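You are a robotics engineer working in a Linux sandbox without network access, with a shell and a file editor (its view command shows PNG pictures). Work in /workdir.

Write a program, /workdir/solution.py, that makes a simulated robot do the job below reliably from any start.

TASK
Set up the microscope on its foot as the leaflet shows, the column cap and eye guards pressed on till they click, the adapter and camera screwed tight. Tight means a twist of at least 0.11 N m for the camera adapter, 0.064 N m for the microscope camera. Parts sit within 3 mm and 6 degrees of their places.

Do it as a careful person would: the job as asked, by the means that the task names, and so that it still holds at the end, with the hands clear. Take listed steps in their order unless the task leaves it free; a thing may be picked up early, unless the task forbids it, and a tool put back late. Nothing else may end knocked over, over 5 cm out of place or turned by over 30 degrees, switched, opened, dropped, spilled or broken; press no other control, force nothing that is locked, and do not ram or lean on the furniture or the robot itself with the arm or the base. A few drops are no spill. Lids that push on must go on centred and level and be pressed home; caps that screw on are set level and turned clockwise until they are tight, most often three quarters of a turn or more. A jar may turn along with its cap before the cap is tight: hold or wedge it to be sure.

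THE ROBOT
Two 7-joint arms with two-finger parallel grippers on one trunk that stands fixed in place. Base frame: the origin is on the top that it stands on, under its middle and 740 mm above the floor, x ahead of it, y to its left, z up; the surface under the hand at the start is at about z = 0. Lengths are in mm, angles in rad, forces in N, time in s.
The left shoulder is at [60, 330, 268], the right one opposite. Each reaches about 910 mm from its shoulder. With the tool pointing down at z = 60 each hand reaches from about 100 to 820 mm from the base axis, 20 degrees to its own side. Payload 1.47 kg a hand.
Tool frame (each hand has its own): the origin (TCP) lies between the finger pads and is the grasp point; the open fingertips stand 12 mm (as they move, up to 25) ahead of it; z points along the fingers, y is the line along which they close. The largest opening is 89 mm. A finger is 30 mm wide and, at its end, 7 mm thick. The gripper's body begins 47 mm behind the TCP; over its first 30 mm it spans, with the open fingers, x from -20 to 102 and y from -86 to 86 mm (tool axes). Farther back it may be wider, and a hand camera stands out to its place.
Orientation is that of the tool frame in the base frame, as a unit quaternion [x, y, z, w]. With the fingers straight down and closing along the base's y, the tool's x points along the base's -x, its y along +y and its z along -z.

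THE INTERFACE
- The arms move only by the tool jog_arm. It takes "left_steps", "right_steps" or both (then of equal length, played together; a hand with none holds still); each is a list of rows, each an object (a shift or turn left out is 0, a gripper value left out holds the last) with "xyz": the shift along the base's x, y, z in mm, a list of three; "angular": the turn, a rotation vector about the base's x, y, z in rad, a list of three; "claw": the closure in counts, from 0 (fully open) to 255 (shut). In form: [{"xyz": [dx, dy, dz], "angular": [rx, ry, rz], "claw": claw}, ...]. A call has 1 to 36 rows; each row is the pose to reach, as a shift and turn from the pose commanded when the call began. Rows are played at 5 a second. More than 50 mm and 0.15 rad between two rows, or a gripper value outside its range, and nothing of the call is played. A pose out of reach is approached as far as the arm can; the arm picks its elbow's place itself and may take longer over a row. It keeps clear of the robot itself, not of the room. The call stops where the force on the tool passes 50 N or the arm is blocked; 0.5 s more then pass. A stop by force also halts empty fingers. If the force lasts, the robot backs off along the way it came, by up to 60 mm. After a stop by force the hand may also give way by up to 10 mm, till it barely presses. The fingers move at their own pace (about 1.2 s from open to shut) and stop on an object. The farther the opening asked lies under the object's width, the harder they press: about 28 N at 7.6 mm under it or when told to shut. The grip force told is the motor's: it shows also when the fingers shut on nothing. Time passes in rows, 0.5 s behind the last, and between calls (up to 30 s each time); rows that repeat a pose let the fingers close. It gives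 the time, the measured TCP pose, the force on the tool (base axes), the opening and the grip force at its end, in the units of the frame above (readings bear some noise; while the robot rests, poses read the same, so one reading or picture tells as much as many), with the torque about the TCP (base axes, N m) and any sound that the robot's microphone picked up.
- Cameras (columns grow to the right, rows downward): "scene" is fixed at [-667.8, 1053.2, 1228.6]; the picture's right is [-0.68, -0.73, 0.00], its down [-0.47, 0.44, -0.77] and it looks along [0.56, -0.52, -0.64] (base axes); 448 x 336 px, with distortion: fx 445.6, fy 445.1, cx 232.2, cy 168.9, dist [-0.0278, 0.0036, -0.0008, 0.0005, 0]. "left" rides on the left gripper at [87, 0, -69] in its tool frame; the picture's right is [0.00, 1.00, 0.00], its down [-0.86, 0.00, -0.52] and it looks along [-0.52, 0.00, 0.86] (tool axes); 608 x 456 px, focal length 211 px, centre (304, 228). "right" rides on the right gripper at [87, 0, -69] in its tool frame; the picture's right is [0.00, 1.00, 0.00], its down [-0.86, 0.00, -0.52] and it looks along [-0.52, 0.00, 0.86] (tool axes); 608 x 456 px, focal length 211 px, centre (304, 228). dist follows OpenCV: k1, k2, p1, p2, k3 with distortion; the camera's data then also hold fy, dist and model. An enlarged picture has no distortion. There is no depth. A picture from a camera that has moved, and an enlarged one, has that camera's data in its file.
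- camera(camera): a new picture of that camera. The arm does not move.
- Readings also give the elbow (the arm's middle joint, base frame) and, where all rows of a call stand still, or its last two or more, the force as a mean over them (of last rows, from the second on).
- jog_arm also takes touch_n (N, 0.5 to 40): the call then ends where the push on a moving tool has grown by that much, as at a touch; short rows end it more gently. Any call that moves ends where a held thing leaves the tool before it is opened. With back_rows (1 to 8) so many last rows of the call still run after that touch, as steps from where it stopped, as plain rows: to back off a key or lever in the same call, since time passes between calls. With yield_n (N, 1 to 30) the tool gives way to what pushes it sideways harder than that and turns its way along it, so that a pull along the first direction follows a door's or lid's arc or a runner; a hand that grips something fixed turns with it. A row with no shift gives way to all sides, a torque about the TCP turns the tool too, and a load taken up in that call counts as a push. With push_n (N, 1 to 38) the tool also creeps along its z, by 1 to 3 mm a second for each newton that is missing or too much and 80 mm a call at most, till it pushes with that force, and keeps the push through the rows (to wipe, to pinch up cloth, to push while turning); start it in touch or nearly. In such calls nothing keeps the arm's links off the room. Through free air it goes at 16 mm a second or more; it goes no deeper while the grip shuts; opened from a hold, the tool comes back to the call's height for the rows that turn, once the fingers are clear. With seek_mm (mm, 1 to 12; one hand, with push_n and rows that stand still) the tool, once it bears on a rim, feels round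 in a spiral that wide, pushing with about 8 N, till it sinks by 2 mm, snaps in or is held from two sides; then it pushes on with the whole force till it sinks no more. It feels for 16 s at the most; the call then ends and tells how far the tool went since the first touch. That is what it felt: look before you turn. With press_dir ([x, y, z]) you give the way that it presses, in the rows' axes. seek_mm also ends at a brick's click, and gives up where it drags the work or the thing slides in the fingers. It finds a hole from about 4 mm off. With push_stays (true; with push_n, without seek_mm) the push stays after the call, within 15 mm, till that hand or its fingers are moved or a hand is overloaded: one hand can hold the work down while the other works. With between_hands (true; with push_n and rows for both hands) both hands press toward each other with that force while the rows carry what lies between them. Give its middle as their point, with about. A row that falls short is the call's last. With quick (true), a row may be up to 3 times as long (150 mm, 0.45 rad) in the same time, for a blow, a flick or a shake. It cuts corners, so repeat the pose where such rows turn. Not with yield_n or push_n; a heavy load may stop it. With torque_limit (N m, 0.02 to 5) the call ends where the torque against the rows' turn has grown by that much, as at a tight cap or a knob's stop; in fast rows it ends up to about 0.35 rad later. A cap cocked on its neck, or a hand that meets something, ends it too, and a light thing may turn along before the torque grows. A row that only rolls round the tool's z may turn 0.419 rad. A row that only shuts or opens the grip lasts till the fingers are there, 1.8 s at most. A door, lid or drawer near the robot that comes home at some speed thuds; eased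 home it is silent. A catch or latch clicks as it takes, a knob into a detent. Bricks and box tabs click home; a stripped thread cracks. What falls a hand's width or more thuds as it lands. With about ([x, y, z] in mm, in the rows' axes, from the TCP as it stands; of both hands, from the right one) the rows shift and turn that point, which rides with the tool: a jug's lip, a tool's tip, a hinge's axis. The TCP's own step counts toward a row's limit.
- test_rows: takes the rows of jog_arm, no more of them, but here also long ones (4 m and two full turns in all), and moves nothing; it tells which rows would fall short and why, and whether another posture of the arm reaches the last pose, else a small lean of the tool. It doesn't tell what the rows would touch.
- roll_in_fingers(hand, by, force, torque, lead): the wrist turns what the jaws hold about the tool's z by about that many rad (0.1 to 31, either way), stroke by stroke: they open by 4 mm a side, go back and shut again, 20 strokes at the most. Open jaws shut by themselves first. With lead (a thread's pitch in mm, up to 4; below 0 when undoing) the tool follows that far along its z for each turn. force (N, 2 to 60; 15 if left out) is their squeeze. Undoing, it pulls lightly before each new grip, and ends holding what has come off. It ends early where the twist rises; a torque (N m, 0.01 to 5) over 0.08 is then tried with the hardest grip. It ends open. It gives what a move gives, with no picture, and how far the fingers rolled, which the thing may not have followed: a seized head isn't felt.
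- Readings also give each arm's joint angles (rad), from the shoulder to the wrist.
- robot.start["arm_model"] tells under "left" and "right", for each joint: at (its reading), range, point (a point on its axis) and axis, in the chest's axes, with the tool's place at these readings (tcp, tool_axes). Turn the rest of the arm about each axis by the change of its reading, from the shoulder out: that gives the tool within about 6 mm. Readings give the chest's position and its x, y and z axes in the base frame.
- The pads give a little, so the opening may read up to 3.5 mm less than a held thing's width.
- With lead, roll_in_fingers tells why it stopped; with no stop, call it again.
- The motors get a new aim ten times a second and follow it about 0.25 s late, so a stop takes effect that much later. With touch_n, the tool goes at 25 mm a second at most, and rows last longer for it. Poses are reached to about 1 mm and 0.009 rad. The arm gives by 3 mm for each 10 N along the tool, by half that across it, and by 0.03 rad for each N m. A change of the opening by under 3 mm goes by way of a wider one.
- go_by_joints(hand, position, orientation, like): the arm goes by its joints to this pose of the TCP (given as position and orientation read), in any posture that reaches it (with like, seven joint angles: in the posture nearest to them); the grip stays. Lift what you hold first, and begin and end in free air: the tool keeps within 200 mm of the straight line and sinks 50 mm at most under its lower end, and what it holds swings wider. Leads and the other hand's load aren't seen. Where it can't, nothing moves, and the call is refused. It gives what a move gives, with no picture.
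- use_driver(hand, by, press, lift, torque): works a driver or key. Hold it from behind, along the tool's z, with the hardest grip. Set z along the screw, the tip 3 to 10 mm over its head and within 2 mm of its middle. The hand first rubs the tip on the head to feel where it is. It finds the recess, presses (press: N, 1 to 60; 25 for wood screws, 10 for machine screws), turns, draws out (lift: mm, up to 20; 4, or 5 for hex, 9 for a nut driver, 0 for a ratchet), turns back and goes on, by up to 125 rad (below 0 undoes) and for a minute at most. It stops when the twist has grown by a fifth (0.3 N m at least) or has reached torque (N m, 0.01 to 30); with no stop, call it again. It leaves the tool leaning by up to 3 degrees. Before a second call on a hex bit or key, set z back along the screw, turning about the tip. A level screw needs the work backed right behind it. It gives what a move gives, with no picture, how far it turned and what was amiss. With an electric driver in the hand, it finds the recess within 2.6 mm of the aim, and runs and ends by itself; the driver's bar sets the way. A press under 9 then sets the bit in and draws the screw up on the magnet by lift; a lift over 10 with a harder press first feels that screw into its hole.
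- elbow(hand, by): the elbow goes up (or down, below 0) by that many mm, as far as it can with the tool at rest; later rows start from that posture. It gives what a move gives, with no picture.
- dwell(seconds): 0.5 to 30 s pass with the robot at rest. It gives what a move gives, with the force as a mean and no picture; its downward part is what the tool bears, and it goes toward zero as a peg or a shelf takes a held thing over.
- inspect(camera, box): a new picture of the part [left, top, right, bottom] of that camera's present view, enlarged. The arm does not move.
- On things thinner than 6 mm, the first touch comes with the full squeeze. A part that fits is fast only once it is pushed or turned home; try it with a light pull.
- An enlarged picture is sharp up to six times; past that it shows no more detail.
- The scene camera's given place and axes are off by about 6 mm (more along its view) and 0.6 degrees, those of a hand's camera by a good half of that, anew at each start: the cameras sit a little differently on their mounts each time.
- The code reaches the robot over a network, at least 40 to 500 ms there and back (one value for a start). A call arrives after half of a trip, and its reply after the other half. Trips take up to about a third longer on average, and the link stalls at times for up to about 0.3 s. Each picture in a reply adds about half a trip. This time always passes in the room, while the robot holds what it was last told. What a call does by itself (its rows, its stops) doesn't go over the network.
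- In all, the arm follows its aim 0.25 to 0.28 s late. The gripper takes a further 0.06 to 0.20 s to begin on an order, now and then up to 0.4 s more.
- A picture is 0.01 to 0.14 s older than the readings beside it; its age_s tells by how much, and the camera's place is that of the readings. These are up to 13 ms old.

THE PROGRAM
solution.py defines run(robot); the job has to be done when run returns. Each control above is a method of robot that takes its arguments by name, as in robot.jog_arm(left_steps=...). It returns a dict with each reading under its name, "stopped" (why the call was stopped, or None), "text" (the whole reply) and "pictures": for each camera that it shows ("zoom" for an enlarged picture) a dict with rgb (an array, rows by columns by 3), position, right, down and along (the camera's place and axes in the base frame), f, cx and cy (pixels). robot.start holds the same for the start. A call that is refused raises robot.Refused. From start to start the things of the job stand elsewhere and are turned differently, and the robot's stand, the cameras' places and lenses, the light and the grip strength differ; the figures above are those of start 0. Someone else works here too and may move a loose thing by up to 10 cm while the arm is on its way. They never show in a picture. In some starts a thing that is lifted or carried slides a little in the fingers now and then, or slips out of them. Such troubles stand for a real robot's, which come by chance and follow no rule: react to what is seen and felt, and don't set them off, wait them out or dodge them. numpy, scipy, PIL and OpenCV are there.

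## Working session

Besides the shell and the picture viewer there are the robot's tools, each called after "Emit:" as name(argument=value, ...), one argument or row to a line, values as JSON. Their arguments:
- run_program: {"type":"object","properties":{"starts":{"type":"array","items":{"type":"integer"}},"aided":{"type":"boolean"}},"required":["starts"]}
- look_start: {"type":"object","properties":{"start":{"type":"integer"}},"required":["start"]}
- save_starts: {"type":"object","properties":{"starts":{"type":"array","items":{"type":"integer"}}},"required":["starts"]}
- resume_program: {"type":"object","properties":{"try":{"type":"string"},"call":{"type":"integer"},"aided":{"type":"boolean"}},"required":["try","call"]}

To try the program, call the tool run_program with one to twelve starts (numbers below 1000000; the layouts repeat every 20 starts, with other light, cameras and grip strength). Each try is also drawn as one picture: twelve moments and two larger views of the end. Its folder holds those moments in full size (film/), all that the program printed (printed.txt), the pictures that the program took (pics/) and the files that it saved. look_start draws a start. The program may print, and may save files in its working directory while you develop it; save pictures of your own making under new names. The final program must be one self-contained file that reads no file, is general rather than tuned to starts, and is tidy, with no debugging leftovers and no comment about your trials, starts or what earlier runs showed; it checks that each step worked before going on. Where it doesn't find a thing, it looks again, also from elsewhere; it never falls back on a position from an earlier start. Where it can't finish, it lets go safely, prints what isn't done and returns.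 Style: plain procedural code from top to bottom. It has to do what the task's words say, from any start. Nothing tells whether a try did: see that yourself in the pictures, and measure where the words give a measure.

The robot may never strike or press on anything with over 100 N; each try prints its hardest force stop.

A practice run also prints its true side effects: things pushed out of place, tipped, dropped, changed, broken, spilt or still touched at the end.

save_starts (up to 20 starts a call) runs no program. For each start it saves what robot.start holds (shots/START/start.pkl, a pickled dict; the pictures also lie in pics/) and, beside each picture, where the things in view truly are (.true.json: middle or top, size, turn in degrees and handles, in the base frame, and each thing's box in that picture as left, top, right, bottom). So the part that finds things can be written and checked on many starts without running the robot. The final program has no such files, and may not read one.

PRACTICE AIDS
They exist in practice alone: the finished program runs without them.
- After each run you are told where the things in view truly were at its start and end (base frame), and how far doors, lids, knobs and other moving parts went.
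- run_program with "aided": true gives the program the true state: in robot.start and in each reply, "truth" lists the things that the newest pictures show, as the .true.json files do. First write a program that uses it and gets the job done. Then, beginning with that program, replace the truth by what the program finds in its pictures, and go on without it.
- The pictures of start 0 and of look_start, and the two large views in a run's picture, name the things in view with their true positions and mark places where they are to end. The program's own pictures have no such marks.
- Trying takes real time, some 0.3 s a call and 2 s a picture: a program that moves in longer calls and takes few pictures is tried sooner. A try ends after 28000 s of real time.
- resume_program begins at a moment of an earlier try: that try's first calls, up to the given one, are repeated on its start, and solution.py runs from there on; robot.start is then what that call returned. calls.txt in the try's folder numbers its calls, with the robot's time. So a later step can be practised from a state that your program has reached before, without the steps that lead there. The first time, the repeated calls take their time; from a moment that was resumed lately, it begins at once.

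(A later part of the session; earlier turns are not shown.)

```bash
cd /workdir && cat src/30_vision.py
```

```text
# ------------------------------------------------------------------ pictures

HANDS = ('left', 'right')
SEEN = 0.55         # the share of a part's outline that has to be found in a picture
MOUNT = frame(87, 0, -69, yaw=90, roll=-31.16)
mounts = {}         # each hand camera's pose in its tool frame
table_tints = {}    # the table's tint in each hand camera
templates = {}      # colour samples of the parts, by kind, rest and direction of view

# Brightness, blueness and greenness, as logarithms relative to the table.
COLOURS = {'table': ((-0.25, 0.35), (-0.06, 0.05), (-0.04, 0.04)),
           'light': ((-0.2, 2), (0.09, 0.35), (-0.12, 0.02)),
           'grey': ((-0.75, 2), (-0.07, 0.35), (-0.12, 0.04)),
           'dull': ((-0.85, -0.15), (-0.07, 0.14), (-0.07, 0.04)),
           'black': ((-9, -0.52), (-0.4, 0.4), (-0.15, 0.15)),
           'blue': ((-9, 2), (0.38, 9), (-9, 0.04)),
           'green': ((-9, 0.2), (0.12, 9), (0.04, 9)),
           'yellow': ((-0.9, 2), (-9, -0.25), (0.06, 9))}
# The colour that each shade shows on top and on the side.
LOOKS = {'white': ('light', 'grey'), 'metal': ('light', 'grey'), 'steel': ('light', 'dull'), 'lens': ('blue', 'black')}
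SLABS = np.array([[np.cos(k * np.pi / 8), np.sin(k * np.pi / 8), 0] for k in range(8)] + [[0, 0, 1]])


def finger_tip(gap):
    """How far the fingertips stand ahead of the TCP."""
    return np.sqrt(54.7 ** 2 - (gap / 2 - 9.4) ** 2) - 30


@functools.cache
def arm_bases():
    """The arms' pedestals and the post between them."""
    pedestals = [disc('white', d, 0, z, at=frame(*shoulder(hand)[:2])) for hand in HANDS for d, z in ((126, 10), (95, 330))]
    return pedestals + [disc('black', 100, 0, 110, at=frame(-10)), rod('black', 60, (0, 0, 100), (-165, 0, 730))]


@functools.cache
def gripper_shape(gap):
    tip = finger_tip(gap)
    shape = [block('black', 48, 106, 8, -80, -42), block('black', 70, 106, 20, -260, -80),
             block('black', 26, 34, 1, -125, -80, at=frame(-47)), block('black', 38, 34, 1, -125, -62, at=frame(91))]
    for side in BOTH:
        shape += [block('black', 32, 11, 1, tip - 42, tip, at=frame(y=side * (gap / 2 + 5.5))),
                  block('black', 22, 15, 1, tip - 50, tip - 10, at=frame(y=side * (gap / 2 + 9))),
                  block('black', 24, 26, 1, 0, 52, at=frame(0, side * (gap / 2 + 4), tip - 44, roll=-side * 141))]
    return shape


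def view_of(hand, picture, position, gap):
    """A hand camera's picture with the tool's pose at that moment."""
    axes = np.column_stack([picture['right'], picture['down'], picture['along']])
    tool = frame(*position)
    tool[:3, :3] = Rotation.from_matrix(axes).as_matrix() @ MOUNT[:3, :3].T
    return {'hand': hand, 'tool': tool, 'gripper': gripper_shape(round(gap)), 'f': picture['f'],
            'centre': np.array([picture['cx'], picture['cy']]) - 0.5,
            'image': cv2.GaussianBlur(picture['rgb'].astype(np.float32), (0, 0), 0.7)}


def camera_pose(view):
    return view['tool'] @ mounts[view['hand']]


def project(view, points):
    """Pixels and depths of points in the base frame."""
    x, y, depth = np.moveaxis(carry(inv(camera_pose(view)), points), -1, 0)
    depth = np.maximum(depth, 1)
    return np.stack([x * view['f'] / depth + view['centre'][0], y * view['f'] / depth + view['centre'][1]], -1), depth


def rays(view, stride=1):
    """For each pixel, the point 1 mm ahead of the camera that it shows."""
    rows, columns = view['image'].shape[:2]
    pixels = np.stack(np.meshgrid(np.arange(0, columns, stride), np.arange(0, rows, stride)), -1)
    return carry(camera_pose(view), np.insert((pixels - view['centre']) / view['f'], 2, 1, -1))


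def span(start, along, w, d, r, z0, z1):
    """Where rays enter and leave a prism, as shares of their length; start and along are taken across the slabs."""
    half = np.append(np.abs(SLABS[:8, :2]) @ [w / 2 - r, d / 2 - r] + r, (z1 - z0) / 2)
    centre, reach = (SLABS[:, 2] * (z0 + z1) / 2 - start)[:, None] / along, half[:, None] / np.abs(along)
    return (centre - reach).max(0), (centre + reach).min(0)


def strikes(shape, eye, points, grow=0.):
    """For each block and each ray from the eye to a point, at what share of the ray they meet."""
    shares, sights = [], (points - eye).reshape(-1, 3).T
    for solid in shape:
        start, along = SLABS @ carry(solid['into'], eye), SLABS @ solid['into'][:3, :3] @ sights + 1e-9
        w, d, r, z0, z1 = solid['size']
        near, far = span(start, along, w + 2 * grow, d + 2 * grow, r, z0 - grow, z1 + grow)
        if solid['hole']:
            hw, hd, hr, _ = solid['hole']
            enters, leaves = span(start, along, hw - 2 * grow, hd - 2 * grow, hr - max(grow, 0), z0 - 9, z1 + 9)
            near = np.where(enters <= near, np.maximum(near, leaves), near)
        shares.append(np.where((near < far) & (near > 0), near, np.inf).reshape(points.shape[:-1]))
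    return np.array(shares)


def tints(view):
    red, green, blue = np.moveaxis(np.log(view['image'] + 4), 2, 0)
    return np.stack([red, blue - red, green - (red + blue) / 2], -1)


def learn_table_tint(hand, views):
    """Takes the commonest tint on the plane just before the robot as the table's."""
    samples = []
    for view in views:
        eye, ahead = camera_pose(view)[:3, 3], rays(view, 4)[:65]
        x = eye[0] + (ahead[..., 0] - eye[0]) * eye[2] / (eye[2] - ahead[..., 2])
        samples.append(tints(view)[::4, ::4][:65][(x > 50) & (x < 450)])
    samples = np.concatenate(samples)
    counts, edges = np.histogram(samples[:, 1], np.arange(-1, 1, 0.04))
    table_tints[hand] = np.median(samples[np.abs(samples[:, 1] - edges[counts.argmax()] - 0.02) < 0.05], 0)


def colours(view, *names):
    """How well each pixel fits one of these colours, from 0 to 1; 'open' is where the robot hides nothing."""
    if 'colours' not in view:
        tint = tints(view) - table_tints[view['hand']].astype(np.float32)
        plain = tint[::4, ::4][(np.abs(tint[::4, ::4]) < [0.5, 0.04, 0.03]).all(-1)]
        if len(plain) > 500:
            tint -= np.percentile(plain, [60, 50, 50], 0).diagonal()
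        fits = {'open': 1}
        for name, ranges in COLOURS.items():
            fits[name] = np.prod([np.clip(np.minimum(plane - low, high - plane) / soft + 0.5, 0, 1) for plane, (low, high), soft
                                  in zip(cv2.split(tint), ranges, (0.2, 0.04, 0.03))], 0)
        fits['grey'] *= 1 - 0.8 * fits['table']
        fits['dull'] *= 1 - 0.8 * fits['table']
        ahead, camera = rays(view, 4), camera_pose(view)
        shares = np.vstack([strikes(view['gripper'], mounts[view['hand']][:3, 3], carry(inv(view['tool']), ahead), 2),
                            strikes(arm_bases(), camera[:3, 3], ahead)])
        unhidden = cv2.resize(np.float32(np.isinf(shares).all(0)), tint.shape[1::-1])
        view['colours'] = {name: np.uint8(255 * unhidden * fit) for name, fit in fits.items()}
    return np.max([view['colours'][name] for name in names], 0) / np.float32(255)


def sample(plane, pixels, outside=0.):
    """A picture's values at pixels, which are given as rows by columns by 2."""
    pixels = pixels.astype(np.float32)
    return np.concatenate([cv2.remap(plane, pixels[k:k + 30000], None, cv2.INTER_LINEAR, borderValue=outside)
                           for k in range(0, len(pixels), 30000)])


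def pick(planes, which, pixels):
    """The values nearest to pixels in a stack of pictures that have a blank rim of one pixel."""
    u, v = np.clip(pixels[..., 0] + 1.5, 0, 609).astype(int), np.clip(pixels[..., 1] + 1.5, 0, 457).astype(int)
    return planes.ravel()[(which * 458 + v) * 610 + u]


# ------------------------------------------------------------------ finding parts by their colours

@functools.cache
def corners(kind):
    return np.concatenate([solid['hull'] for solid in SHAPES[kind]])


@functools.cache
def middle(kind):
    return (corners(kind).min(0) + corners(kind).max(0)) / 2


@functools.cache
def radius(kind):
    return norm(corners(kind) - middle(kind)).max()


@functools.cache
def rests(kind):
    """The poses in which a part can lie on a level surface, upright first."""
    sizes = np.array([solid['size'] for solid in SHAPES[kind]])
    centre = np.average([solid['hull'].mean(0) for solid in SHAPES[kind]], 0,
                        sizes[:, 0] * sizes[:, 1] * (sizes[:, 4] - sizes[:, 3]))
    faces = ConvexHull(corners(kind) - centre).equations
    turns = np.array([frame(yaw=yaw)[:3, :3] for yaw in np.arange(0, 360, 360 / SYMMETRY[kind])])
    poses = [np.eye(4)]
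    for face in faces[np.argsort(-faces[:, 3])]:
        down, height = face[:3], -face[3]
        stable = (faces @ np.append(down * height, 1)).max() < 1e-3
        if stable and all((turns @ down @ -pose[2, :3]).max() < 0.95 for pose in poses):
            pose = np.eye(4)
            pose[:3, :3] = Rotation.align_vectors([[0, 0, -1]], [down])[0].as_matrix()
            poses.append(shifted(pose, [0, 0, -carry(pose, corners(kind))[:, 2].min()]))
    return poses


def own_colours(kind):
    return {name for solid in SHAPES[kind] for name in LOOKS.get(solid['shade'], [solid['shade']])}


def template(kind, rest, bearing, slope):
    """Points on and just round a resting part as seen from one direction, with the colour due at each."""
    key = kind, rest.round(2).tobytes(), bearing, slope
    if key not in templates:
        shape, size = SHAPES[kind], radius(kind) + 6
        towards = inv(rest) @ frame(*carry(rest, middle(kind)), yaw=bearing, pitch=slope)
        eye = carry(towards, [0, 0, 350])
        chance = np.random.default_rng(0)
        ends = carry(towards, chance.uniform(-size, size, (1500, 3)) * [1, 1, 0])
        shares = strikes(shape, eye, ends)
        grown = strikes(shape, eye, ends, 2.5 + size / 12).min(0)
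        around_it = np.isfinite(grown) & np.isinf(strikes(shape, eye, ends, 1.5).min(0))
        hit = np.isfinite(shares.min(0))
        points = eye + (ends - eye) * np.where(hit, shares.min(0), np.minimum(grown, 2))[:, None]
        on_top = distance_to(shape, points + rest[2, :3]) - distance_to(shape, points) > 0.6
        looks = np.array([LOOKS.get(solid['shade'], (solid['shade'],) * 2) for solid in shape])
        due = np.array([[list(COLOURS).index(name) for name in look] for look in looks])[shares.argmin(0), 1 - on_top]
        weights = hit / np.sqrt(np.bincount(due[hit], minlength=len(COLOURS))[due] + 5)
        weights = 0.65 * weights / weights.sum() + 0.35 * around_it / around_it.sum()
        order = np.argsort(due * hit, kind='stable')
        picks = order[np.searchsorted(np.cumsum(weights[order]), (np.arange(128) * 0.618 + 0.004) % 1)]
        templates[key] = carry(rest, points[picks]), (due * hit)[picks]
    return templates[key]


def likeness_in(view, kind, rest, places, samples):
    """The summed colour fit and the number of visible samples, for a resting part at each place (x, y, yaw)."""
    if view.get('sought') != kind:
        planes = [colours(view, name) for name in (*COLOURS, 'open')]
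        planes[0] = np.maximum(planes[0], 0.75 * (planes[-1] - colours(view, *own_colours(kind))))
        view.update(sought=kind, planes=np.array([np.pad(np.uint8(255 * plane), 1) for plane in planes]))
    planes = view['planes']
    sight = camera_pose(view)[:3, 3] - np.insert(places[:, :2], 2, carry(rest, middle(kind))[2], 1)
    bearings = np.round((np.degrees(np.arctan2(sight[:, 1], sight[:, 0])) - places[:, 2]) / 20).astype(int) % 18
    slopes = np.round(np.degrees(np.arccos(unit(sight)[:, 2])) / 15).astype(int)
    bins, which = np.unique(slopes * 18 + bearings * (slopes > 0), return_inverse=True)
    found = [template(kind, rest, 20 * (k % 18), 15 * (k // 18)) for k in bins]
    points, due = (np.array([entry[k][:samples] for entry in found]).take(which, 0) for k in (0, 1))
    flat = (points[..., 0] + 1j * points[..., 1]) * np.exp(1j * np.radians(places[:, 2:]))
    pixels, _ = project(view, np.stack([flat.real + places[:, :1], flat.imag + places[:, 1:2], points[..., 2]], -1))
    return pick(planes, due, pixels).mean(1) / 255, pick(planes, len(COLOURS), pixels).mean(1) / 255


def sharpness(view, points):
    """The pixels of points, and a view's weight for them: high when they are near, 0 when out of the picture."""
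    pixels, depth = project(view, points)
    inside = (np.abs(pixels[..., 0] - 304) < 340) & (np.abs(pixels[..., 1] - 228) < 260)
    return pixels, inside * (depth < 700) * np.minimum(view['f'] / depth, 1) ** 2


def likeness(views, kind, rest, places, samples=128):
    """How well the colours fit a part that rests at each of these places (x, y, yaw), from 0 to 1."""
    total, weight = np.full(len(places), 0.005), np.full(len(places), 0.02)
    for view in views:
        _, share = sharpness(view, np.insert(places[:, :2], 2, carry(rest, middle(kind))[2], 1))
        seen = share > 0
        if seen.any():
            fit, visible = likeness_in(view, kind, rest, places[seen], samples)
            total[seen] += share[seen] * fit * visible
            weight[seen] += share[seen] * visible ** 2
    return total / weight


def coverage(views, names, points):
    """How far points show one of these colours, as a mean over the views that see them."""
    total, weight = 0, 0.02
    for view in views:
        pixels, share = sharpness(view, points)
        total = total + share * sample(colours(view, *names), pixels)
        weight = weight + share * sample(colours(view, 'open'), pixels)
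    return total / weight


def spot(views, kind, rest, region):
    """The likeliest poses of a resting part in a region (x0, x1, y0, y1) and beside the known ones, as (likeness, pose)."""
    size = radius(kind)
    pace = 1.5 + size / 14
    rest = shifted(rest, -carry(rest, middle(kind)) * [1, 1, 0])
    cells = np.stack(np.meshgrid(np.arange(*region[:2], pace), np.arange(*region[2:], pace)), -1)
    centres = np.insert(cells, 2, carry(rest, middle(kind))[2], -1)
    own = coverage(views, own_colours(kind), centres)
    bare = cv2.blur(coverage(views, ['table'], centres * [1, 1, 0]), (int(2.6 * size / pace) | 1,) * 2)
    centres = centres[(cv2.blur(own, (9, 9)) > 0.4) & (bare > 0.08)]
    for thing in things:
        centres = centres[distance_to(SHAPES[thing['kind']], carry(inv(thing['pose']), centres)) > 5]
    yaws = np.arange(0, 360 / SYMMETRY[kind] if rest[2, 2] > 0.99 else 360, 15)
    places = np.column_stack([np.repeat(centres[:, :2], len(yaws), 0), np.tile(yaws, len(centres))])
    for samples, keep in ((10, 5000), (40, 600), (128, 600)):
        scores = [likeness(views, kind, rest, part, samples) for part in np.array_split(places, len(places) * samples // 60000 + 1)]
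        places = places[np.argsort(-np.concatenate(scores))[:keep]]
    steps = np.array(list(itertools.product((0, -1, 1), repeat=3))) * [pace, pace, 12 * (len(yaws) > 1)]
    spots = []
    while len(places) and len(spots) < 8:
        best = places[0]
        places = places[norm(places[:, :2] - best[:2]) > 0.6 * size]
        for share in (0.6, 0.4, 0.2):
            scores = likeness(views, kind, rest, best + share * steps)
            best = best + share * steps[scores.argmax()]
        spots.append((scores.max(), frame(best[0], best[1], 0, best[2]) @ rest))
    return sorted(spots, key=lambda entry: -entry[0])


# ------------------------------------------------------------------ measuring parts by their edges

def visible_edges(view, kind, pose, others):
    """Points and tangents, in the part's frame, of the outlines and creases that a view should show."""
    shape = SHAPES[kind]
    eye = carry(inv(pose), camera_pose(view)[:3, 3])
    points, tangents, owners, rims = [], [], [], []
    for k, solid in enumerate(shape):
        one, other = solid['facets']
        front = [((eye - solid['points']) * facet).sum(1) > 0 for facet in (one, other)]
        keep = (front[0] != front[1]) | front[0] & ((one * other).sum(1) < 0.85)
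        points.append(solid['points'][keep])
        tangents.append(solid['tangents'][keep])
        owners.append(np.where(solid['in hole'][keep], -1, k))
        rims.append((front[0] != front[1])[keep])
    points, tangents, owners, rims = map(np.concatenate, (points, tangents, owners, rims))
    hidden = ((strikes(shape, eye, points, -0.2) < 0.999) & (np.arange(len(shape))[:, None] != owners)).any(0)
    blockers = [(SHAPES[name], place, -0.3) for name, place in others] + [(view['gripper'], view['tool'], 0.5)]
    for blocker, place, grow in blockers:
        into = inv(place) @ pose
        hidden |= (strikes(blocker, carry(into, eye), carry(into, points), grow) < 0.999).any(0)
    hidden |= (np.abs(project(view, carry(pose, points))[0] - [304, 228]) > [298, 222]).any(1)
    return points[~hidden], tangents[~hidden], rims[~hidden]


def edges_in_picture(view, pose, points, tangents):
    """Pixels, depths and normals of a part's edge points."""
    pixels, depth = project(view, carry(pose, points))
    return pixels, depth, unit(project(view, carry(pose, points + 0.1 * tangents))[0] - pixels)[:, ::-1] * [-1, 1]


def nearest_edges(view, pixels, normals, reach):
    """How far along its normal the picture's edge lies from each pixel, and how distinct it is."""
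    steps = np.arange(-int(reach) - 3, int(reach) + 4)
    tangents = normals[:, ::-1] * [-1, 1]
    profile = sum(sample(view['image'], (pixels + side * tangents)[:, None] + normals[:, None] * steps[:, None])
                  for side in (-1.5, 0, 1.5)) / 3
    slope = norm(profile[:, 2:] - profile[:, :-2])
    contrast = (slope / (profile[:, 1:-1].mean(2) + 40))[:, 1:-1]
    peaks = (slope[:, 1:-1] >= slope[:, :-2]) & (slope[:, 1:-1] > slope[:, 2:]) & (contrast > 0.035)
    merit = peaks * np.sqrt(contrast) * np.exp(-1.2 * (steps[2:-2] / reach) ** 2)
    row, k = np.arange(len(pixels)), merit.argmax(1)
    before, at, after = slope[row, k], slope[row, k + 1], slope[row, k + 2]
    offsets = steps[2:-2][k] + np.clip((before - after) / np.minimum(2 * (before - 2 * at + after), -1e-6), -1, 1)
    return offsets, (merit[row, k] > 0) * np.minimum(contrast[row, k] / 0.25, 1)


def fit_edges(views, kind, pose, axes, spread, reach, others=(), calibrate=False):
    """Moves a part's pose till its edges lie on those in the views; gives it and the share of outline found.

    spread is how far the part may be off along and about the given axes, in mm and degrees.
    With calibrate, the places of the cameras on their mounts are fitted too.
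    """
    mount_spread = np.array([3, 3, 3, 0.5, 0.5, 0.5]) * (1 if calibrate else 1e-6)
    spread = np.concatenate([spread, mount_spread, mount_spread]) * np.tile(np.repeat([1, np.pi / 180], 3), 3)
    state, start, mounted, found = np.zeros(18), pose, dict(mounts), []
    views = [view for view in views if norm(project(view, carry(pose, middle(kind)))[0] - [304, 228]) < 700]
    for count, step_reach in enumerate(np.append(np.geomspace(reach, 0.8, 7), [0.7, 0.6])):
        normal, pull, found = np.diag(spread ** -2.), -state / spread ** 2, []
        if count % 3 == 0:
            edges = [visible_edges(view, kind, pose, others) for view in views]
        for view, (points, tangents, rims) in zip(views, edges):
            if len(points) < 8:
                continue
            pixels, depth, normals = edges_in_picture(view, pose, points, tangents)
            points, camera = carry(pose, points), camera_pose(view)
            scale = view['f'] / np.median(depth)
            offsets, weights = nearest_edges(view, pixels, normals, max(step_reach * scale, 1.5))
            found.append(((weights > 0.2) * np.exp(-(offsets / (0.9 + 0.3 * scale)) ** 2))[rims])
            weights = 0.3 * weights / (1 + (offsets / max(0.4 * step_reach * scale, 0.6)) ** 2) / (0.3 + 0.15 * scale) ** 2
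            local = carry(inv(camera), points)
            rate = np.column_stack([normals, -(normals * local[:, :2]).sum(1) / depth]) * view['f'] / depth[:, None]
            along_axes = rate @ camera[:3, :3].T @ axes[:3, :3]
            jacobian = np.zeros((len(points), 18))
            jacobian[:, :6] = np.hstack([along_axes, np.cross(carry(inv(axes), points) - state[:3], along_axes)])
            first = 6 + 6 * HANDS.index(view['hand'])
            jacobian[:, first:first + 6] = -np.hstack([rate, np.cross(local, rate)])
            normal += jacobian.T @ (jacobian * weights[:, None])
            pull += jacobian.T @ (weights * offsets)
        state += spread * np.linalg.solve(normal * np.outer(spread, spread), pull * spread)
        pose = axes @ nudge(state[:6]) @ inv(axes) @ start
        if calibrate:
            mounts.update({hand: mounted[hand] @ nudge(state[6 + 6 * k:]) for k, hand in enumerate(HANDS)})
    found = np.concatenate(found + [np.zeros(3)])
    return pose, found.mean()


def fit_resting(views, kind, pose, reach, others=(), calibrate=False):
    """Fits a part that can only have slid or turned on the table."""
    axes = frame(*carry(pose, middle(kind)))
    return fit_edges(views, kind, pose, axes, [10, 10, 0.02, 0.01, 0.01, 10], reach, others, calibrate)



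def edge_strengths(view):
    """For each of eight directions, how distinct an edge runs across it at each pixel."""
    if 'edges' not in view:
        image = view['image']
        down, right = np.gradient(image, axis=(0, 1)) / (image.mean(2, keepdims=True) + 40)
        across = np.array([norm(right * x + down * y) for x, y, _ in np.float32(SLABS[:8])])
        view['edges'] = np.clip((across - np.roll(across, 4, 0)) / 0.06, 0, 1)
    return view['edges']


def hunt_edges(view, kind, pose, axes, spread, others=()):
    """Like fit_edges, for a part that may be off by more than its edges lie apart: tries many poses first."""
    points, tangents, rims = visible_edges(view, kind, pose, others)
    if len(points) < 8:
        return pose, 0.
    chance, weights = np.random.default_rng(0), 1. + 2 * rims
    picks = chance.choice(len(points), 150, p=weights / weights.sum())
    _, depth, normals = edges_in_picture(view, pose, points[picks], tangents[picks])
    directions = np.round(np.arctan2(normals[:, 1], normals[:, 0]) * 8 / np.pi).astype(int) % 8
    points = carry(inv(axes) @ pose, points[picks])
    limits = np.multiply(spread, np.repeat([1, np.pi / 180], 3))
    steps = chance.normal(size=(6000, 6)) * limits
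    for slack in (1.2, 0.7, 0.4):
        size = int(slack * view['f'] / np.median(depth)) * 2 + 1
        planes = np.array([np.pad(cv2.blur(cv2.dilate(plane, np.ones((size, size))), (size, size)), 1)
                           for plane in edge_strengths(view)])
        scores = []
        for some in np.array_split(steps, 12):
            tried = points @ Rotation.from_rotvec(some[:, 3:]).as_matrix().swapaxes(1, 2) + some[:, None, :3]
            scores.append(pick(planes, directions, project(view, carry(axes, tried))[0]).mean(1))
        best = steps[np.argsort(0.004 * norm(steps / limits) ** 2 - np.concatenate(scores))[:100]]
        jitter = np.minimum(limits / 3, slack * np.repeat([1, 1 / radius(kind)], 3))
        steps = np.vstack([best, best.repeat(30, 0) + chance.normal(size=(3000, 6)) * jitter])
    starts = [np.zeros(6)]
    for step in best:
        if len(starts) < 5 and norm((step - starts) / jitter).min() > 4:
            starts.append(step)
    fits = [fit_edges([view], kind, axes @ nudge(step) @ inv(axes) @ pose, axes, np.divide(spread, 2), 1.5, others)
            for step in starts]
    return fits[np.argmax([fit[1] - 0.004 * norm(step / limits) ** 2 for fit, step in zip(fits, starts)])]
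```

```bash
cd /workdir && cat src/40_arms.py src/50_room.py
```

```text
# ------------------------------------------------------------------ arms

SIDE = {'left': 1, 'right': -1}
readings = {}       # the newest value of each reading


def measured(hand):
    T = np.eye(4)
    T[:3, :3] = Rotation.from_quat(readings[hand + '_orientation']).as_matrix()
    T[:3, 3] = readings[hand + '_position']
    return T


def other_hand(hand):
    return HANDS[1 - HANDS.index(hand)]


def shoulder(hand):
    return np.add(readings['arm_model'][hand]['point'][0], readings['chest position'])


def hanging(x, y, z, yaw):
    """The tool pointing down, with its camera looking toward yaw."""
    return frame(x, y, z, yaw, 180)


def parking(hand):
    return hanging(240, SIDE[hand] * 620, 340, -SIDE[hand] * 90)


def parked(hand):
    return apart(measured(hand), parking(hand))[0] < 20


def posture(hand, T):
    """For a pose or a stack of poses: the joint angles with the elbow up (not a number if out of reach),
    and points along the underside of the forearm."""
    x, z = T[..., :3, 0], T[..., :3, 2]
    flange = T[..., :3, 3] - 247 * z - shoulder(hand)
    upper, lower, up = 293 + 52.5j, 342.5 - 77.5j, np.array([0, 0, 1.])
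    forearm = unit(flange * [1, 1, 0])
    for _ in range(6):
        offset = unit(forearm - z * (forearm * z).sum(-1)[..., None])
        wrist = flange - 76 * offset
        outward = unit(wrist * [1, 1, 0])
        target = wrist[..., 2] + 1j * norm(wrist[..., :2])
        cosine = (abs(target) ** 2 - abs(upper) ** 2 - abs(lower) ** 2) / (2 * abs(upper * lower))
        elbow = np.arccos(np.clip(cosine, -1, 1)) + np.angle(upper / lower)
        lean = np.angle(target / (upper + lower * np.exp(1j * elbow)))
        forearm = outward * np.sin(lean + elbow)[..., None] + up * np.cos(lean + elbow)[..., None]
    hinge, level = np.cross(offset, z), np.cross(up, outward)

    def angle(a, b, axis):
        return SIDE[hand] * np.arctan2((np.cross(a, b) * axis).sum(-1), (a * b).sum(-1))

    joints = [angle([1, 0, 0], outward, -up), lean, 0 * lean, elbow, angle(level, hinge, -forearm),
              np.arccos((forearm * z).sum(-1)), angle(offset, x, -z)]
    underside = [shoulder(hand) + wrist - back * forearm + aside * level - [0, 0, 55 - abs(aside) / 2]
                 for back in range(-30, 240, 30) for aside in (-50, -25, 0, 25, 50)]
    return np.where(abs(cosine)[..., None] < 1, np.stack(joints, -1), np.nan), np.stack(underside, -2)


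def strain(hand, T):
    """How awkward a pose is for an arm: near 0 when easy, infinite when out of reach."""
    joints = posture(hand, T)[0]
    slack = np.minimum(joints - [-2.2, -1.9, -3, 0.55, -2.7, 0.1, -2.9], [2.2, 1.95, 3, 3.26, 2.7, 3, 2.9] - joints)
    return np.where((slack > 0).all(-1), (np.maximum(0, 1 - slack / 0.6) ** 2).sum(-1), np.inf)


def line(A, B, pace=40.):
    """Poses from A (left out) to B, one a row."""
    distance, angle = apart(A, B)
    count = int(max(distance / pace, angle / 7)) + 1
    step = np.append(inv(A)[:3] @ B[:, 3], turn_of(inv(A) @ B))
    return [A @ nudge(step * (k + 1) / count) for k in range(count)]


def arc(hand, A, B):
    """Poses from A to B round the shoulder, turning the way that the last joint allows."""
    centre = shoulder(hand)
    (ax, ay, az), (bx, by, bz) = A[:3, 3] - centre, B[:3, 3] - centre
    start, swing = np.arctan2(ay, ax), np.arctan2(by, bx) - np.arctan2(ay, ax)
    roll = np.nan_to_num(posture(hand, B)[0][6] - readings[hand + '_joint angles'][6])
    yaw = np.degrees(swing + SIDE[hand] * roll)
    rest = turn_of(inv(A) @ frame(yaw=-yaw) @ B)
    ra, rb = np.hypot(ax, ay), np.hypot(bx, by)
    length = norm([swing * max(ra, rb), rb - ra, bz - az])
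    count = int(max(length / 40, (abs(yaw) + np.degrees(norm(rest))) / 7)) + 1
    poses = []
    for s in np.linspace(0, 1, count + 1)[1:]:
        T = frame(yaw=yaw * s) @ A @ nudge(np.append([0, 0, 0], rest * s))
        radius, bearing = ra + (rb - ra) * s, start + swing * s
        T[:3, 3] = centre + [radius * np.cos(bearing), radius * np.sin(bearing), az + (bz - az) * s]
        poses.append(T)
    return poses


def play(robot, hand, poses, gap=None, **options):
    """Plays poses as rows, with the fingers gap apart. True if the hand got to the last one without a stop."""
    for first in range(0, len(poses), 20):
        start, chunk = measured(hand), poses[first:first + 20]
        claw = {} if gap is None else {'claw': int(np.clip(round(255 * (1 - gap / 89)), 0, 255))}
        rows = [{'xyz': (T - start)[:3, 3].tolist(), 'angular': turn_of(T @ inv(start)).tolist(), **claw} for T in chunk]
        readings.update(robot.jog_arm(**{hand + '_steps': rows}, **options))
        distance, angle = apart(chunk[-1], measured(hand))
        if readings['stopped'] or distance > 8 or angle > 3:
            return False
    return True


def settle(robot, hand, goal, within=0.8):
    """Corrects a hand's pose till it reads within so many mm of a nearby goal."""
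    for _ in range(3):
        distance, angle = apart(measured(hand), goal)
        if distance < within and angle < within:
            break
        play(robot, hand, line(measured(hand), goal))

# ------------------------------------------------------------------ what is where

COUNTS = {'lamp': 2, 'eyepiece': 2, 'guard': 2}
GRID = np.stack(np.meshgrid(np.arange(-250, 900, 10.), np.arange(-1000, 1000, 10.), indexing='ij'), -1)
things = []         # each part found, with its kind and pose; a fitted one also has the part that it is on
built = []          # the foot and the parts fitted so far, in their order
room = {}           # the table's extent, and the heights of whatever else stands on it


def find_table(views):
    """Measures how far the bare table reaches; the wall rises at its far edge."""
    xs, ys = np.arange(-200, 900, 5), np.arange(-1000, 1000, 5)
    bare = coverage(views, ['table'], np.stack(np.meshgrid(xs, ys, [0]), -1)[:, :, 0]) > 0.6
    bare = cv2.morphologyEx(np.uint8(bare), cv2.MORPH_OPEN, np.ones((5, 5)))
    xs, ys = xs[bare.sum(0) > 25], ys[bare.sum(1) > 15]
    room['table'] = np.array([xs.min(), xs.max(), ys.min(), ys.max()])


def centre_of(thing):
    return carry(thing['pose'], middle(thing['kind']))


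def skin(shape):
    """Sparse points along the edges of a shape."""
    return np.concatenate([solid['points'][::7] for solid in shape])


def overlaps(thing, other):
    points = carry(thing['pose'], np.vstack([skin(SHAPES[thing['kind']]), middle(thing['kind'])]))
    return distance_to(SHAPES[other['kind']], carry(inv(other['pose']), points)).min() < -4


def loose(kind=None):
    return [thing for thing in things if 'on' not in thing and kind in (None, thing['kind'])]


def wanted(kind):
    return COUNTS.get(kind, 1) - sum(thing['kind'] == kind for thing in things)


def take_stock(views, least, yaws):
    """Adds the missing parts of whose outline the views show so much; where two claim one spot, the better fit wins."""
    claims = []
    for kind in filter(wanted, SHAPES):
        for score, pose in spot(views, kind, frame(z=12 if kind == 'board' else 0), room['table']):
            if score > 0.55:
                fits = [fit_resting(views, kind, pose @ frame(yaw=yaw), 4) for yaw in yaws]
                pose, support = max(fits, key=lambda fit: fit[1])
                claims.append((score + support, support, {'kind': kind, 'pose': pose}))
    for merit, support, thing in sorted(claims, key=lambda claim: -claim[0]):
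        if support > least and wanted(thing['kind']) and not any(overlaps(thing, other) for other in things):
            things.append(thing)


def map_clutter(views):
    """Heights of all that is not a known part: space where no view sees the table behind it."""
    levels = np.arange(10, 300, 14.)
    free, foreign = np.zeros((2, len(levels), *GRID.shape[:2]), np.uint8)
    for view in views:
        table, eye, ahead = colours(view, 'table'), camera_pose(view)[:3, 3], rays(view, 4)
        x, y, _ = np.moveaxis(eye + (ahead - eye) * eye[2] / np.maximum(eye[2] - ahead[..., 2:], 1e-3), 2, 0)
        over_table = cv2.resize(np.float32((x > room['table'][0]) & (y > room['table'][2])), table.shape[::-1])
        strange = (colours(view, 'open') - table) * over_table
        for thing in things:
            for solid in SHAPES[thing['kind']]:
                pixels, depth = project(view, carry(thing['pose'], solid['hull']))
                if depth.min() > 20:
                    cv2.fillConvexPoly(strange, cv2.convexHull(np.int32(pixels)), 0)
        table, strange = cv2.erode(table, np.ones((3, 3))), cv2.erode(strange, np.ones((5, 5)))
        for k, level in enumerate(levels):
            pixels, _ = project(view, np.insert(GRID, 2, level, -1))
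            free[k] += sample(table, pixels) > 0.5
            foreign[k] += sample(strange, pixels) > 0.7
    solid = np.logical_and.accumulate(free == 0) & (foreign >= 2)
    room['clutter'] = (solid * (levels + 7)[:, None, None]).max(0)


def cell_of(points):
    cells = np.clip(np.round((points[..., :2] - GRID[0, 0]) / 10), 0, np.array(GRID.shape[:2]) - 1).astype(int)
    return cells[..., 0], cells[..., 1]


def skyline(obstacles):
    """Heights of the given things and the arms' bases, widened by a margin."""
    heights = np.zeros(GRID.shape[:2], np.float32)
    hulls = [carry(thing['pose'], solid['hull']) for thing in obstacles for solid in SHAPES[thing['kind']]]
    for hull in sorted(hulls + [solid['hull'] for solid in arm_bases()], key=lambda hull: hull[:, 2].max()):
        cv2.fillConvexPoly(heights, cv2.convexHull(np.int32(np.column_stack(cell_of(hull)[::-1]))), hull[:, 2].max())
    return cv2.dilate(heights, np.ones((3, 3)))


@functools.cache
def robot_beside(hand):
    """What a hand has to keep clear of on the robot; the parked left arm's shoulder juts out toward the work."""
    return arm_bases() + [disc('white', 200 if hand == 'left' else 310, 190, 560, at=frame(*shoulder(other_hand(hand))[:2]))]


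def clearance(shape, pose, way, obstacles):
    """The least distance from a shape to the given things and the wall, while it shifts by way."""
    shifts = np.linspace(0, 1, 4)[:, None, None] * way
    points = (carry(pose, skin(shape)) + shifts).reshape(-1, 3)
    least = room['table'][1] - points[:, 0].max()
    for thing in obstacles:
        near = points[norm(points - centre_of(thing)) < radius(thing['kind']) + 25]
        if len(near):
            other = SHAPES[thing['kind']]
            least = min(least, distance_to(other, carry(inv(thing['pose']), near)).min(),
                        distance_to(shape, carry(inv(pose), carry(thing['pose'], skin(other)) - shifts)).min())
    return least


def clutter_cost(points):
    """Grows with how deep points lie in the clutter."""
    depth = room['clutter'][cell_of(points)] - points[..., 2]
    return float(np.sqrt(np.clip(depth, 0, 60).mean(-1)).max())
```

```bash
cd /workdir && cat src/60_plan.py src/70_look.py
```

```text
# ------------------------------------------------------------------ choosing grips and ways

# Where a part can be gripped: the yaw of the line of closing, the width there, the point between
# the pads, and the lowest level on the part that the fingers may reach down to.
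GRIPS = {'clamp': [(90, 54, (0, 0, 8), 4.5)],
         'board': [(90, 30, (0, 0, 1.5), -0.7)],
         'lamp': [(90, 31.4, (2, 0, 17), 9)],
         'column': [(90, 26, (0, 0, 166), 145), (0, 36, (0, 0, 166), 145)],
         'sleeve': [(0, 46.8, (0, 0, 30), 25), (90, 36.8, (0, 0, 30), 25)],
         'bracket': [(0, 75.4, (0, -47, 26), 10)],
         'cap': [(0, 30, (0, 0, 8), 3)],
         'zoom': [(0, 54, (0, 0, 72), 58), (90, 56, (0, 0, 74), 62)],
         'head': [(0, 54, (0, 19, 34), 20)],
         'eyepiece': [(0, 30, (0, 0, 33), 23)],
         'guard': [(0, 35, (0, 0, 8), 3)],
         'adapter': [(0, 32, (0, 0, 21), 12)],
         'camera': [(0, 46, (0, 0, 27), 16)]}
SPARE = 14          # how much wider than a part the fingers open
HOVER = 12          # how far before its seat's mouth a held part is looked at
failures = []       # hands and tool poses with which something went wrong


def grips_of(kind, steepest=45, on_table=False):
    """The ways to hold a part, the plainest first; each has the tool's pose in the part's frame."""
    grips = []
    for rank, (yaw, width, point, lowest) in enumerate(GRIPS[kind]):
        for flip, tilt in itertools.product((90, 270)[:1 + SYMMETRY[kind] % 2], (0, 15, -15, 30, -30, 45, -45)):
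            lean, aside = np.radians(abs(tilt)), 7 * np.sign(tilt) * (point[2] < 25)
            floor = min(lowest, 1.5) if on_table else lowest
            bite = (point[2] - floor - (16 - abs(aside)) * np.sin(lean)) / np.cos(lean)
            if bite > 0 and abs(tilt) <= steepest:
                tool = frame(*point, yaw + flip, 180 + tilt) @ frame(aside, 0, min(bite, 20) - finger_tip(width))
                grips.append({'tool': tool, 'width': width, 'cost': rank * 0.2 + abs(tilt) / (25 if on_table else 12)})
    return sorted(grips, key=lambda grip: grip['cost'])


def turned(pose, count):
    """A pose turned about its own z to so many even steps."""
    return pose @ np.array([frame(yaw=yaw) for yaw in np.arange(0, 360, 360 / count)])


def best_stance(hand, tools, gap, back, obstacles, limit=np.inf):
    """Of a stack of poses that a hand comes in to from back (a shift): the least cost, and which pose has it."""
    shape, heights, best = gripper_shape(round(gap)), skyline(obstacles), (limit, None)
    costs = np.maximum(strain(hand, tools), strain(hand, shifted(tools, back)))
    for failed_hand, failed in failures:
        costs += 2.5 * (failed_hand == hand) * (norm((tools - failed)[:, :3] @ [[40, 0], [0, 0], [0, 0], [0, 1]]).max(-1) < 20)
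    for k in np.argsort(costs):
        if costs[k] >= best[0]:
            break
        points, forearm = carry(tools[k], skin(shape)), posture(hand, tools[k])[1]
        cost = costs[k] + clutter_cost(np.array([points, points + back / 2])) + clutter_cost(forearm)
        cost += max(0, (heights[cell_of(forearm)] - forearm[:, 2]).max() + 10) / 5
        if cost < best[0] and points[:, 2].min() > 1:
            least = clearance(shape, tools[k], back, obstacles)
            from_robot = distance_to(robot_beside(hand), np.vstack([points, points + back, points + 2 * back, forearm])).min()
            cost += 3 * max(0, 1 - least / 8) ** 2 + max(0, 1 - from_robot / 25) ** 2 * 4
            if cost < best[0] and least > 0.2:
                best = cost, k
    return best


def way_out(thing):
    """The shift from a grip to where the fingers stand clear of the part."""
    return thing.get('way', np.array([0, 0, 45 if thing['kind'] == 'column' else 75.]))


def plan_carry(thing, grips, ends, way_in, limit, obstacles):
    """The easiest hand and grip to take a part and bring it to one of a stack of poses, from way_in away."""
    kind, others = thing['kind'], [other for other in obstacles if other is not thing]
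    starts, best = turned(thing['pose'], SYMMETRY[kind]), {'cost': limit}
    for grip, hand in itertools.product(grips, HANDS):
        gap = min(89, grip['width'] + SPARE)
        base = grip['cost'] + norm(centre_of(thing) - shoulder(hand)) / 5000 + 0.15 * parked(hand)
        taking, start = best_stance(hand, starts @ grip['tool'], gap, way_out(thing), others, best['cost'] - base)
        if start is not None:
            giving, end = best_stance(hand, ends @ grip['tool'], gap, way_in, others, best['cost'] - base - taking)
            if end is not None:
                best = dict(grip, cost=base + taking + giving, thing=thing, hand=hand, start=starts[start], end=ends[end])
    return best


def seat_of(step):
    return built[step['on']]['pose'] @ step['seat']


def plan_fitting(thing, step, limit):
    """The easiest way to bring a part straight to its seat."""
    short, kind = step.get('short', 0), thing['kind']
    goal = seat_of(step) @ frame(z=short)
    grips = grips_of(kind, 0 if 'click' in step or 'torque' in step else 30)
    plan = plan_carry(thing, grips, turned(goal, SYMMETRY[kind]), goal[:3, 2] * (step['depth'] + HOVER - short), limit, things)
    if 'hand' in plan:
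        turn = inv(goal) @ plan['end']
        plan.update(start=plan['start'] @ inv(turn), tool=turn @ plan['tool'], end=goal)
    return plan


def free_spots(thing):
    """A few places on the table with room round them, where both hands reach well."""
    x0, x1, y0, y1 = room['table']
    taken = (skyline(things) > 0) | (room['clutter'] > 0) | ((GRID < [x0, y0]) | (GRID > [x1, y1])).any(-1)
    space = 10 * cv2.distanceTransform(np.uint8(~taken), cv2.DIST_L2, 5) - radius(thing['kind'])
    costs = np.maximum(0, 90 - space) / 25 + np.maximum(0, 170 - norm(GRID - centre_of(built[0])[:2])) / 50
    costs += sum(np.maximum(0, np.abs(norm(GRID - shoulder(hand)[:2]) - 460) - 170) / 100 for hand in HANDS)
    costs += norm(GRID - centre_of(thing)[:2]) / 2000 + np.where(space < 15, np.inf, 0)
    spots = []
    while len(spots) < 4 and costs.min() < np.inf:
        spots.append(GRID.reshape(-1, 2)[costs.argmin()])
        costs[norm(GRID - spots[-1]) < 130] = np.inf
    return spots


def upright_at(kind, place):
    """Poses in which a part stands with its middle over a place on the table."""
    return turned(frame(*place), 24) @ frame(*-middle(kind)[:2])


def plan_relay(thing, step, limit):
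    """The easiest way to stand a part on a free spot, from where it can be fitted if a step is given."""
    kind, best = thing['kind'], {'cost': limit}
    for place in free_spots(thing) if kind != 'board' else ():
        plan = plan_carry(thing, grips_of(kind, on_table=True), upright_at(kind, place), np.array([0, 0, 40.]),
                          best['cost'] - 1.5, things)
        if 'hand' in plan:
            start, thing['pose'], way = thing['pose'], plan['end'], thing.pop('way', None)
            cost = 1.5 + plan['cost'] + (plan_fitting(thing, step, best['cost'])['cost'] if step else 0)
            thing.update({'pose': start} if way is None else {'pose': start, 'way': way})
            if cost < best['cost']:
                best = dict(plan, cost=cost, relay=True)
    return best


def plan_clearing(thing, limit):
    """The easiest way to move aside a loose part that keeps the hand from this one."""
    best, grips = {'cost': limit}, grips_of(thing['kind'], on_table=True)
    for other in loose():
        if other is not thing and norm(centre_of(other) - centre_of(thing)) < 200:
            rest = [one for one in things if one is not other]
            taking = plan_carry(thing, grips, turned(thing['pose'], SYMMETRY[thing['kind']]), way_out(thing), best['cost'], rest)
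            plan = plan_relay(other, None, best['cost'] - taking['cost'] - 4)
            if 'hand' in plan:
                best = dict(plan, cost=plan['cost'] + taking['cost'] + 4)
    return best


def plan_step(step):
    """The easiest next carry toward a step: straight to the seat, by way of a free spot, or of a part in the way."""
    best = {'cost': 16}
    for thing in loose(step['kind']):
        best = min(best, plan_fitting(thing, step, best['cost']), key=lambda plan: plan['cost'])
    for thing in loose(step['kind']):
        if best['cost'] > 2:
            best = min(best, plan_relay(thing, step, best['cost']), key=lambda plan: plan['cost'])
        if best['cost'] > 7:
            best = min(best, plan_clearing(thing, best['cost']), key=lambda plan: plan['cost'])
    return best


def raised(hand, T, height):
    """A pose lifted to a height, and drawn toward the shoulder as far as the arm needs."""
    T = shifted(T, [0, 0, max(0, height - T[2, 3])])
    inward = unit((shoulder(hand) - T[:3, 3]) * [1, 1, 0])
    for _ in range(8):
        if posture(hand, T)[0][3] > 0.75:
            break
        T = shifted(T, 20 * inward)
    return T


def route(hand, goal, load=None):
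    """Poses that take a hand up, over all in the way and down to the goal; load is the part that it holds."""
    start = measured(hand)
    points = skin(gripper_shape(round(readings[hand + '_finger_gap'])))
    if load:
        points = np.vstack([points, carry(load['held'], skin(SHAPES[load['kind']]))])
    heights = skyline([thing for thing in things if thing is not load])
    lowest = max(start[2, 3], goal[2, 3])
    best = np.inf, None
    for height, (pull_a, pull_b) in itertools.product(np.arange(lowest, max(lowest + 1, 480), 35), ((0, 0), (1, 0), (0, 1))):
        cost = (height - lowest) / 300 + 0.3 * (pull_a + pull_b)
        if cost >= best[0]:
            continue
        up, over = raised(hand, start, height), raised(hand, goal, height)
        a, b = (shifted(T, [-pull * max(0, T[0, 3] - 350) / 2, 0, 0]) for T, pull in ((up, pull_a), (over, pull_b)))
        across = line(up, a) + arc(hand, a, b) + line(b, over)
        swept = np.hstack([[carry(T, points) for T in across], posture(hand, np.array(across))[1]])
        overlap = heights[cell_of(swept)] + 20 - swept[..., 2]
        cost += max(0, overlap.max()) / 4 + max(0, swept[..., 0].max() - room['table'][1]) / 4
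        cost += 2 * clutter_cost(swept - [0, 0, 20]) + 0.5 * np.mean([clutter_cost(one - [0, 0, 20]) for one in swept])
        if cost < best[0]:
            best = cost, line(start, up) + across + line(over, goal)
    return best[1]


# ------------------------------------------------------------------ getting about and looking

def tidy_elbow(robot, hand):
    """Raises an elbow that has swung out to the side."""
    if abs(readings[hand + '_joint angles'][2]) > 0.7:
        readings.update(robot.elbow(hand=hand, by=150))
        note('elbow', hand, np.array(readings[hand + '_joint angles']), np.array(readings[hand + '_elbow']))


def untangle(robot, hand):
    """Lifts a hand that is stuck, and takes it by its joints to its parking pose."""
    play(robot, hand, line(measured(hand), raised(hand, measured(hand), 400)))
    goal = shifted(parking(hand), [0, 0, 60])
    try:
        readings.update(robot.go_by_joints(hand=hand, position=goal[:3, 3].tolist(), like=posture(hand, goal)[0].tolist(),
                                           orientation=Rotation.from_matrix(goal[:3, :3]).as_quat().tolist()))
    except robot.Refused:
        readings.update(robot.elbow(hand=hand, by=150))
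    note('untangled', hand, measured(hand), np.array(readings[hand + '_joint angles']))


def travel(robot, hand, goal, gap=None, load=None):
    """Takes a hand to a goal, the other hand being parked first. True if it got there, with its load."""
    other = other_hand(hand)
    if not parked(other):
        tidy_elbow(robot, other)
        if not play(robot, other, route(other, parking(other)), 89):
            untangle(robot, other)
    for attempt in range(2):
        tidy_elbow(robot, hand)
        arrived = play(robot, hand, route(hand, goal, load), gap)
        note('travel', hand, goal, arrived, readings['stopped'], measured(hand)[:3, 3] - goal[:3, 3], np.array(readings[hand + '_joint angles']))
        if arrived or attempt or 'force' in (readings['stopped'] or '') or load and not holding(hand, load):
            return arrived
        untangle(robot, hand)


def look(robot, hand, points=None):
    """A view from a hand's camera, enlarged to the given points."""
    view = {'hand': hand, 'tool': measured(hand), 'f': robot.start['pictures'][hand]['f'], 'centre': np.array([303.5, 227.5])}
    size = np.array([304., 228.])
    centre, half = size, size
    if points is not None:
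        pixels = np.clip(project(view, points)[0], 0, 2 * size)
        half = size * np.clip((np.ptp(pixels, axis=0) / 2 + 14) / size, 1 / 6, 1).max()
        centre = np.clip((pixels.min(0) + pixels.max(0)) / 2, half, 2 * size - half)
    picture = robot.inspect(camera=hand, box=np.append(centre - half, centre + half).tolist())['pictures']['zoom']
    return view_of(hand, picture, readings[hand + '_position'], readings[hand + '_finger_gap'])


def bounds(kind, pose, margin=0):
    """Points that enclose a part."""
    return carry(pose, corners(kind) + margin * np.sign(corners(kind) - middle(kind)))


def neighbours(thing):
    return [(other['kind'], other['pose']) for other in things
            if other is not thing and norm(centre_of(other) - centre_of(thing)) < 260]


def survey(robot):
    """Pictures of the whole table from both hands."""
    views = []
    for hand in HANDS:
        high = shifted(measured(hand), [0, 0, max(0, 320 - measured(hand)[2, 3])])
        play(robot, hand, line(measured(hand), high) + arc(hand, high, parking(hand)), 89)
        views.append(look(robot, hand))
    for hand in HANDS:
        side = SIDE[hand]
        for x, y, yaw in ((300, 243, -90), (490, 137, 90), (490, 487, 90)):
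            goal = hanging(x, side * y, 320, side * yaw)
            play(robot, hand, arc(hand, measured(hand), goal) + [goal])
            views.append(look(robot, hand))
        if hand == HANDS[0]:
            play(robot, hand, arc(hand, measured(hand), parking(hand)))
    return views


def look_at(robot, hands, point, earlier):
    """Takes one of these hands to where its camera sees a point, from another side than the earlier poses.

    Gives that hand, or None.
    """
    best = 9, None, None
    for hand, height, away in itertools.product(hands, (215, 300, 390), (0, 80, 160, 240)):
        for yaw in range(0, 360, 30):
            tool = hanging(point[0], point[1], height, yaw) @ frame(away - 20)
            cost = away / 200 + (height - 215) / 150 + 0.4 * parked(hand) + 2 * sum(1 + tool[:3, 0] @ T[:3, 0] for T in earlier)
            extra, found = best_stance(hand, tool[None], 89, np.zeros(3), things, min(4, best[0] - cost))
            if found is not None:
                best = cost + extra, hand, tool
    _, hand, tool = best
    if hand:
        earlier.append(tool)
        if travel(robot, hand, tool, 89) and play(robot, hand, [tool]):
            return hand
    return None


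def calibrate(robot, foot, far_views):
    """Finds how the cameras sit on their mounts, from far views and new close ones of the foot. True if that is it."""
    views = []
    for hand in HANDS[::-1]:
        earlier = []
        for _ in range(3):
            if look_at(robot, [hand], centre_of(foot), earlier):
                views.append(look(robot, hand, bounds('foot', foot['pose'])))
    foot['pose'] = max(turned(foot['pose'], 2), key=lambda pose: fit_resting(views, 'foot', pose, 7)[1])
    foot['pose'] = fit_resting(views, 'foot', foot['pose'], 7, calibrate=True)[0]
    foot['pose'], support = fit_resting(views + far_views, 'foot', foot['pose'], 3, calibrate=True)
    note('calibrated', foot['pose'], support, [inv(MOUNT) @ mounts[hand] for hand in HANDS])
    return support > SEEN


def get_to_know(robot):
    """Finds the table, the foot, the loose parts and what else is in the way. True if the foot was found."""
    views = survey(robot)
    for hand in HANDS:
        learn_table_tint(hand, [view for view in views if view['hand'] == hand])
    find_table(views)
    for _, pose in spot(views, 'foot', np.eye(4), room['table'])[:3]:
        mounts.update(left=MOUNT, right=MOUNT)
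        foot = {'kind': 'foot', 'pose': fit_resting(views, 'foot', pose, 7, calibrate=True)[0], 'on': None}
        things[:] = [foot]
        map_clutter(views)
        if calibrate(robot, foot, views):
            built.append(foot)
            take_stock(views, 0.58, [0])
            take_stock(views, 0.42, [0, -20, 20, -40, 40])
            map_clutter(views)
            note(room['table'], [(thing['kind'], thing['pose']) for thing in things], [kind for kind in GRIPS if wanted(kind)])
            return True
    return False


def recognise(robot, hand, kind, place):
    """Looks round a place for a part, in any rest, from where a hand is; True if a closer look confirms one."""
    wide, region = look(robot, hand), np.repeat(place[:2], 2) + [-190, 190, -190, 190]
    claims = [(score, {'kind': kind, 'pose': pose}) for rest in rests(kind) + [frame(z=12)] * (kind == 'board')
              for score, pose in spot([wide], kind, rest, region)[:4] if score > 0.5]
    claims = [thing for _, thing in sorted(claims, key=lambda claim: -claim[0])
              if not any(overlaps(thing, other) for other in things)]
    for _ in range(3):
        near = [thing for thing in claims if norm(centre_of(thing) - centre_of(claims[0])) < radius(kind)]
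        claims = [thing for thing in claims if all(thing is not other for other in near)]
        if near:
            view = look(robot, hand, bounds(kind, near[0]['pose'], 12))
            pose, support = max((hunt_resting(view, thing) for thing in near), key=lambda fit: fit[1])
            note('recognise', kind, pose, support, len(near))
            if support > SEEN:
                things.append({'kind': kind, 'pose': pose})
                return True
    return False


def search(robot, kind, place, hand=None):
    """Looks for a part at a place, first from where a hand is, then from other sides and all over the table."""
    if hand and recognise(robot, hand, kind, place):
        return True
    x0, x1, y0, y1 = np.clip(room['table'], [0, 0, -800, -800], 800)
    places = itertools.product(np.linspace(x0 + 100, x1 - 140, 3), np.linspace(y0 + 100, y1 - 100, 6))
    earlier = []
    for k, point in enumerate([place[:2]] * 2 + sorted(places, key=lambda point: norm(point - place[:2]))):
        hand = look_at(robot, HANDS, point, earlier if k < 2 else [])
        if hand and recognise(robot, hand, kind, np.array(point)):
            return True
    return False


def hunt_resting(view, thing):
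    """Fits a loose part, which may have slid or turned on what it rests on."""
    return hunt_edges(view, thing['kind'], thing['pose'], frame(*centre_of(thing)),
                      [4, 4, 0.04, 0.02, 0.02, 6], neighbours(thing))


def shift_fitted(thing, change):
    """Moves a fitted part, and all that is built on it."""
    thing['pose'] = change @ thing['pose']
    for other in things:
        if other.get('on') is thing:
            shift_fitted(other, change)


def measure_fitted(view, thing):
    """Brings a fitted part's pose up to date, after that of the part that bears it. True if it was seen."""
    for part in filter(None, (thing['on'], thing)):
        axes = part['pose'] @ frame(*middle(part['kind']))
        pose, support = hunt_edges(view, part['kind'], part['pose'], axes, [1.6, 1.6, 0.8, 0.6, 0.6, 1.5], neighbours(part))
        note('  measured', part['kind'], inv(axes) @ pose @ frame(*middle(part['kind'])), support)
        if support > SEEN:
            shift_fitted(part, pose @ inv(part['pose']))
    return support > SEEN


def measure_held(view, thing):
    """Measures how a part lies between the fingers. True if it was seen."""
    pose, support = hunt_edges(view, thing['kind'], view['tool'] @ thing['held'], view['tool'] @ frame(z=12),
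                               [4, 0.4, 6, 0.3, 8, 0.5])
    note('  held', thing['kind'], inv(view['tool']) @ pose @ inv(thing['held']), support)
    if support > SEEN:
        thing.update(pose=pose, held=inv(view['tool']) @ pose)
    return support > SEEN


def measure_seated(view, thing, step, seat):
    """Looks for a part in its seat or on the way into it. True if it was seen."""
    fits = []
    for lift in np.linspace(0, step['depth'], int(step['depth'] / 8) + 2):
        pose = seat @ frame(z=lift)
        fits.append(hunt_edges(view, thing['kind'], pose, pose @ frame(*middle(thing['kind'])),
                               [1.5, 1.5, 3, 2, 2, 2], neighbours(thing)))
        if fits[-1][1] > 0.75:
            break
    pose, support = max(fits, key=lambda fit: fit[1])
    note('  seated', thing['kind'], inv(seat) @ pose, support)
    if support > SEEN:
        thing.update(pose=pose, way=seat[:3, 2] * max(step['depth'] + HOVER - (inv(seat) @ pose)[2, 3], 50))
    return support > SEEN
```

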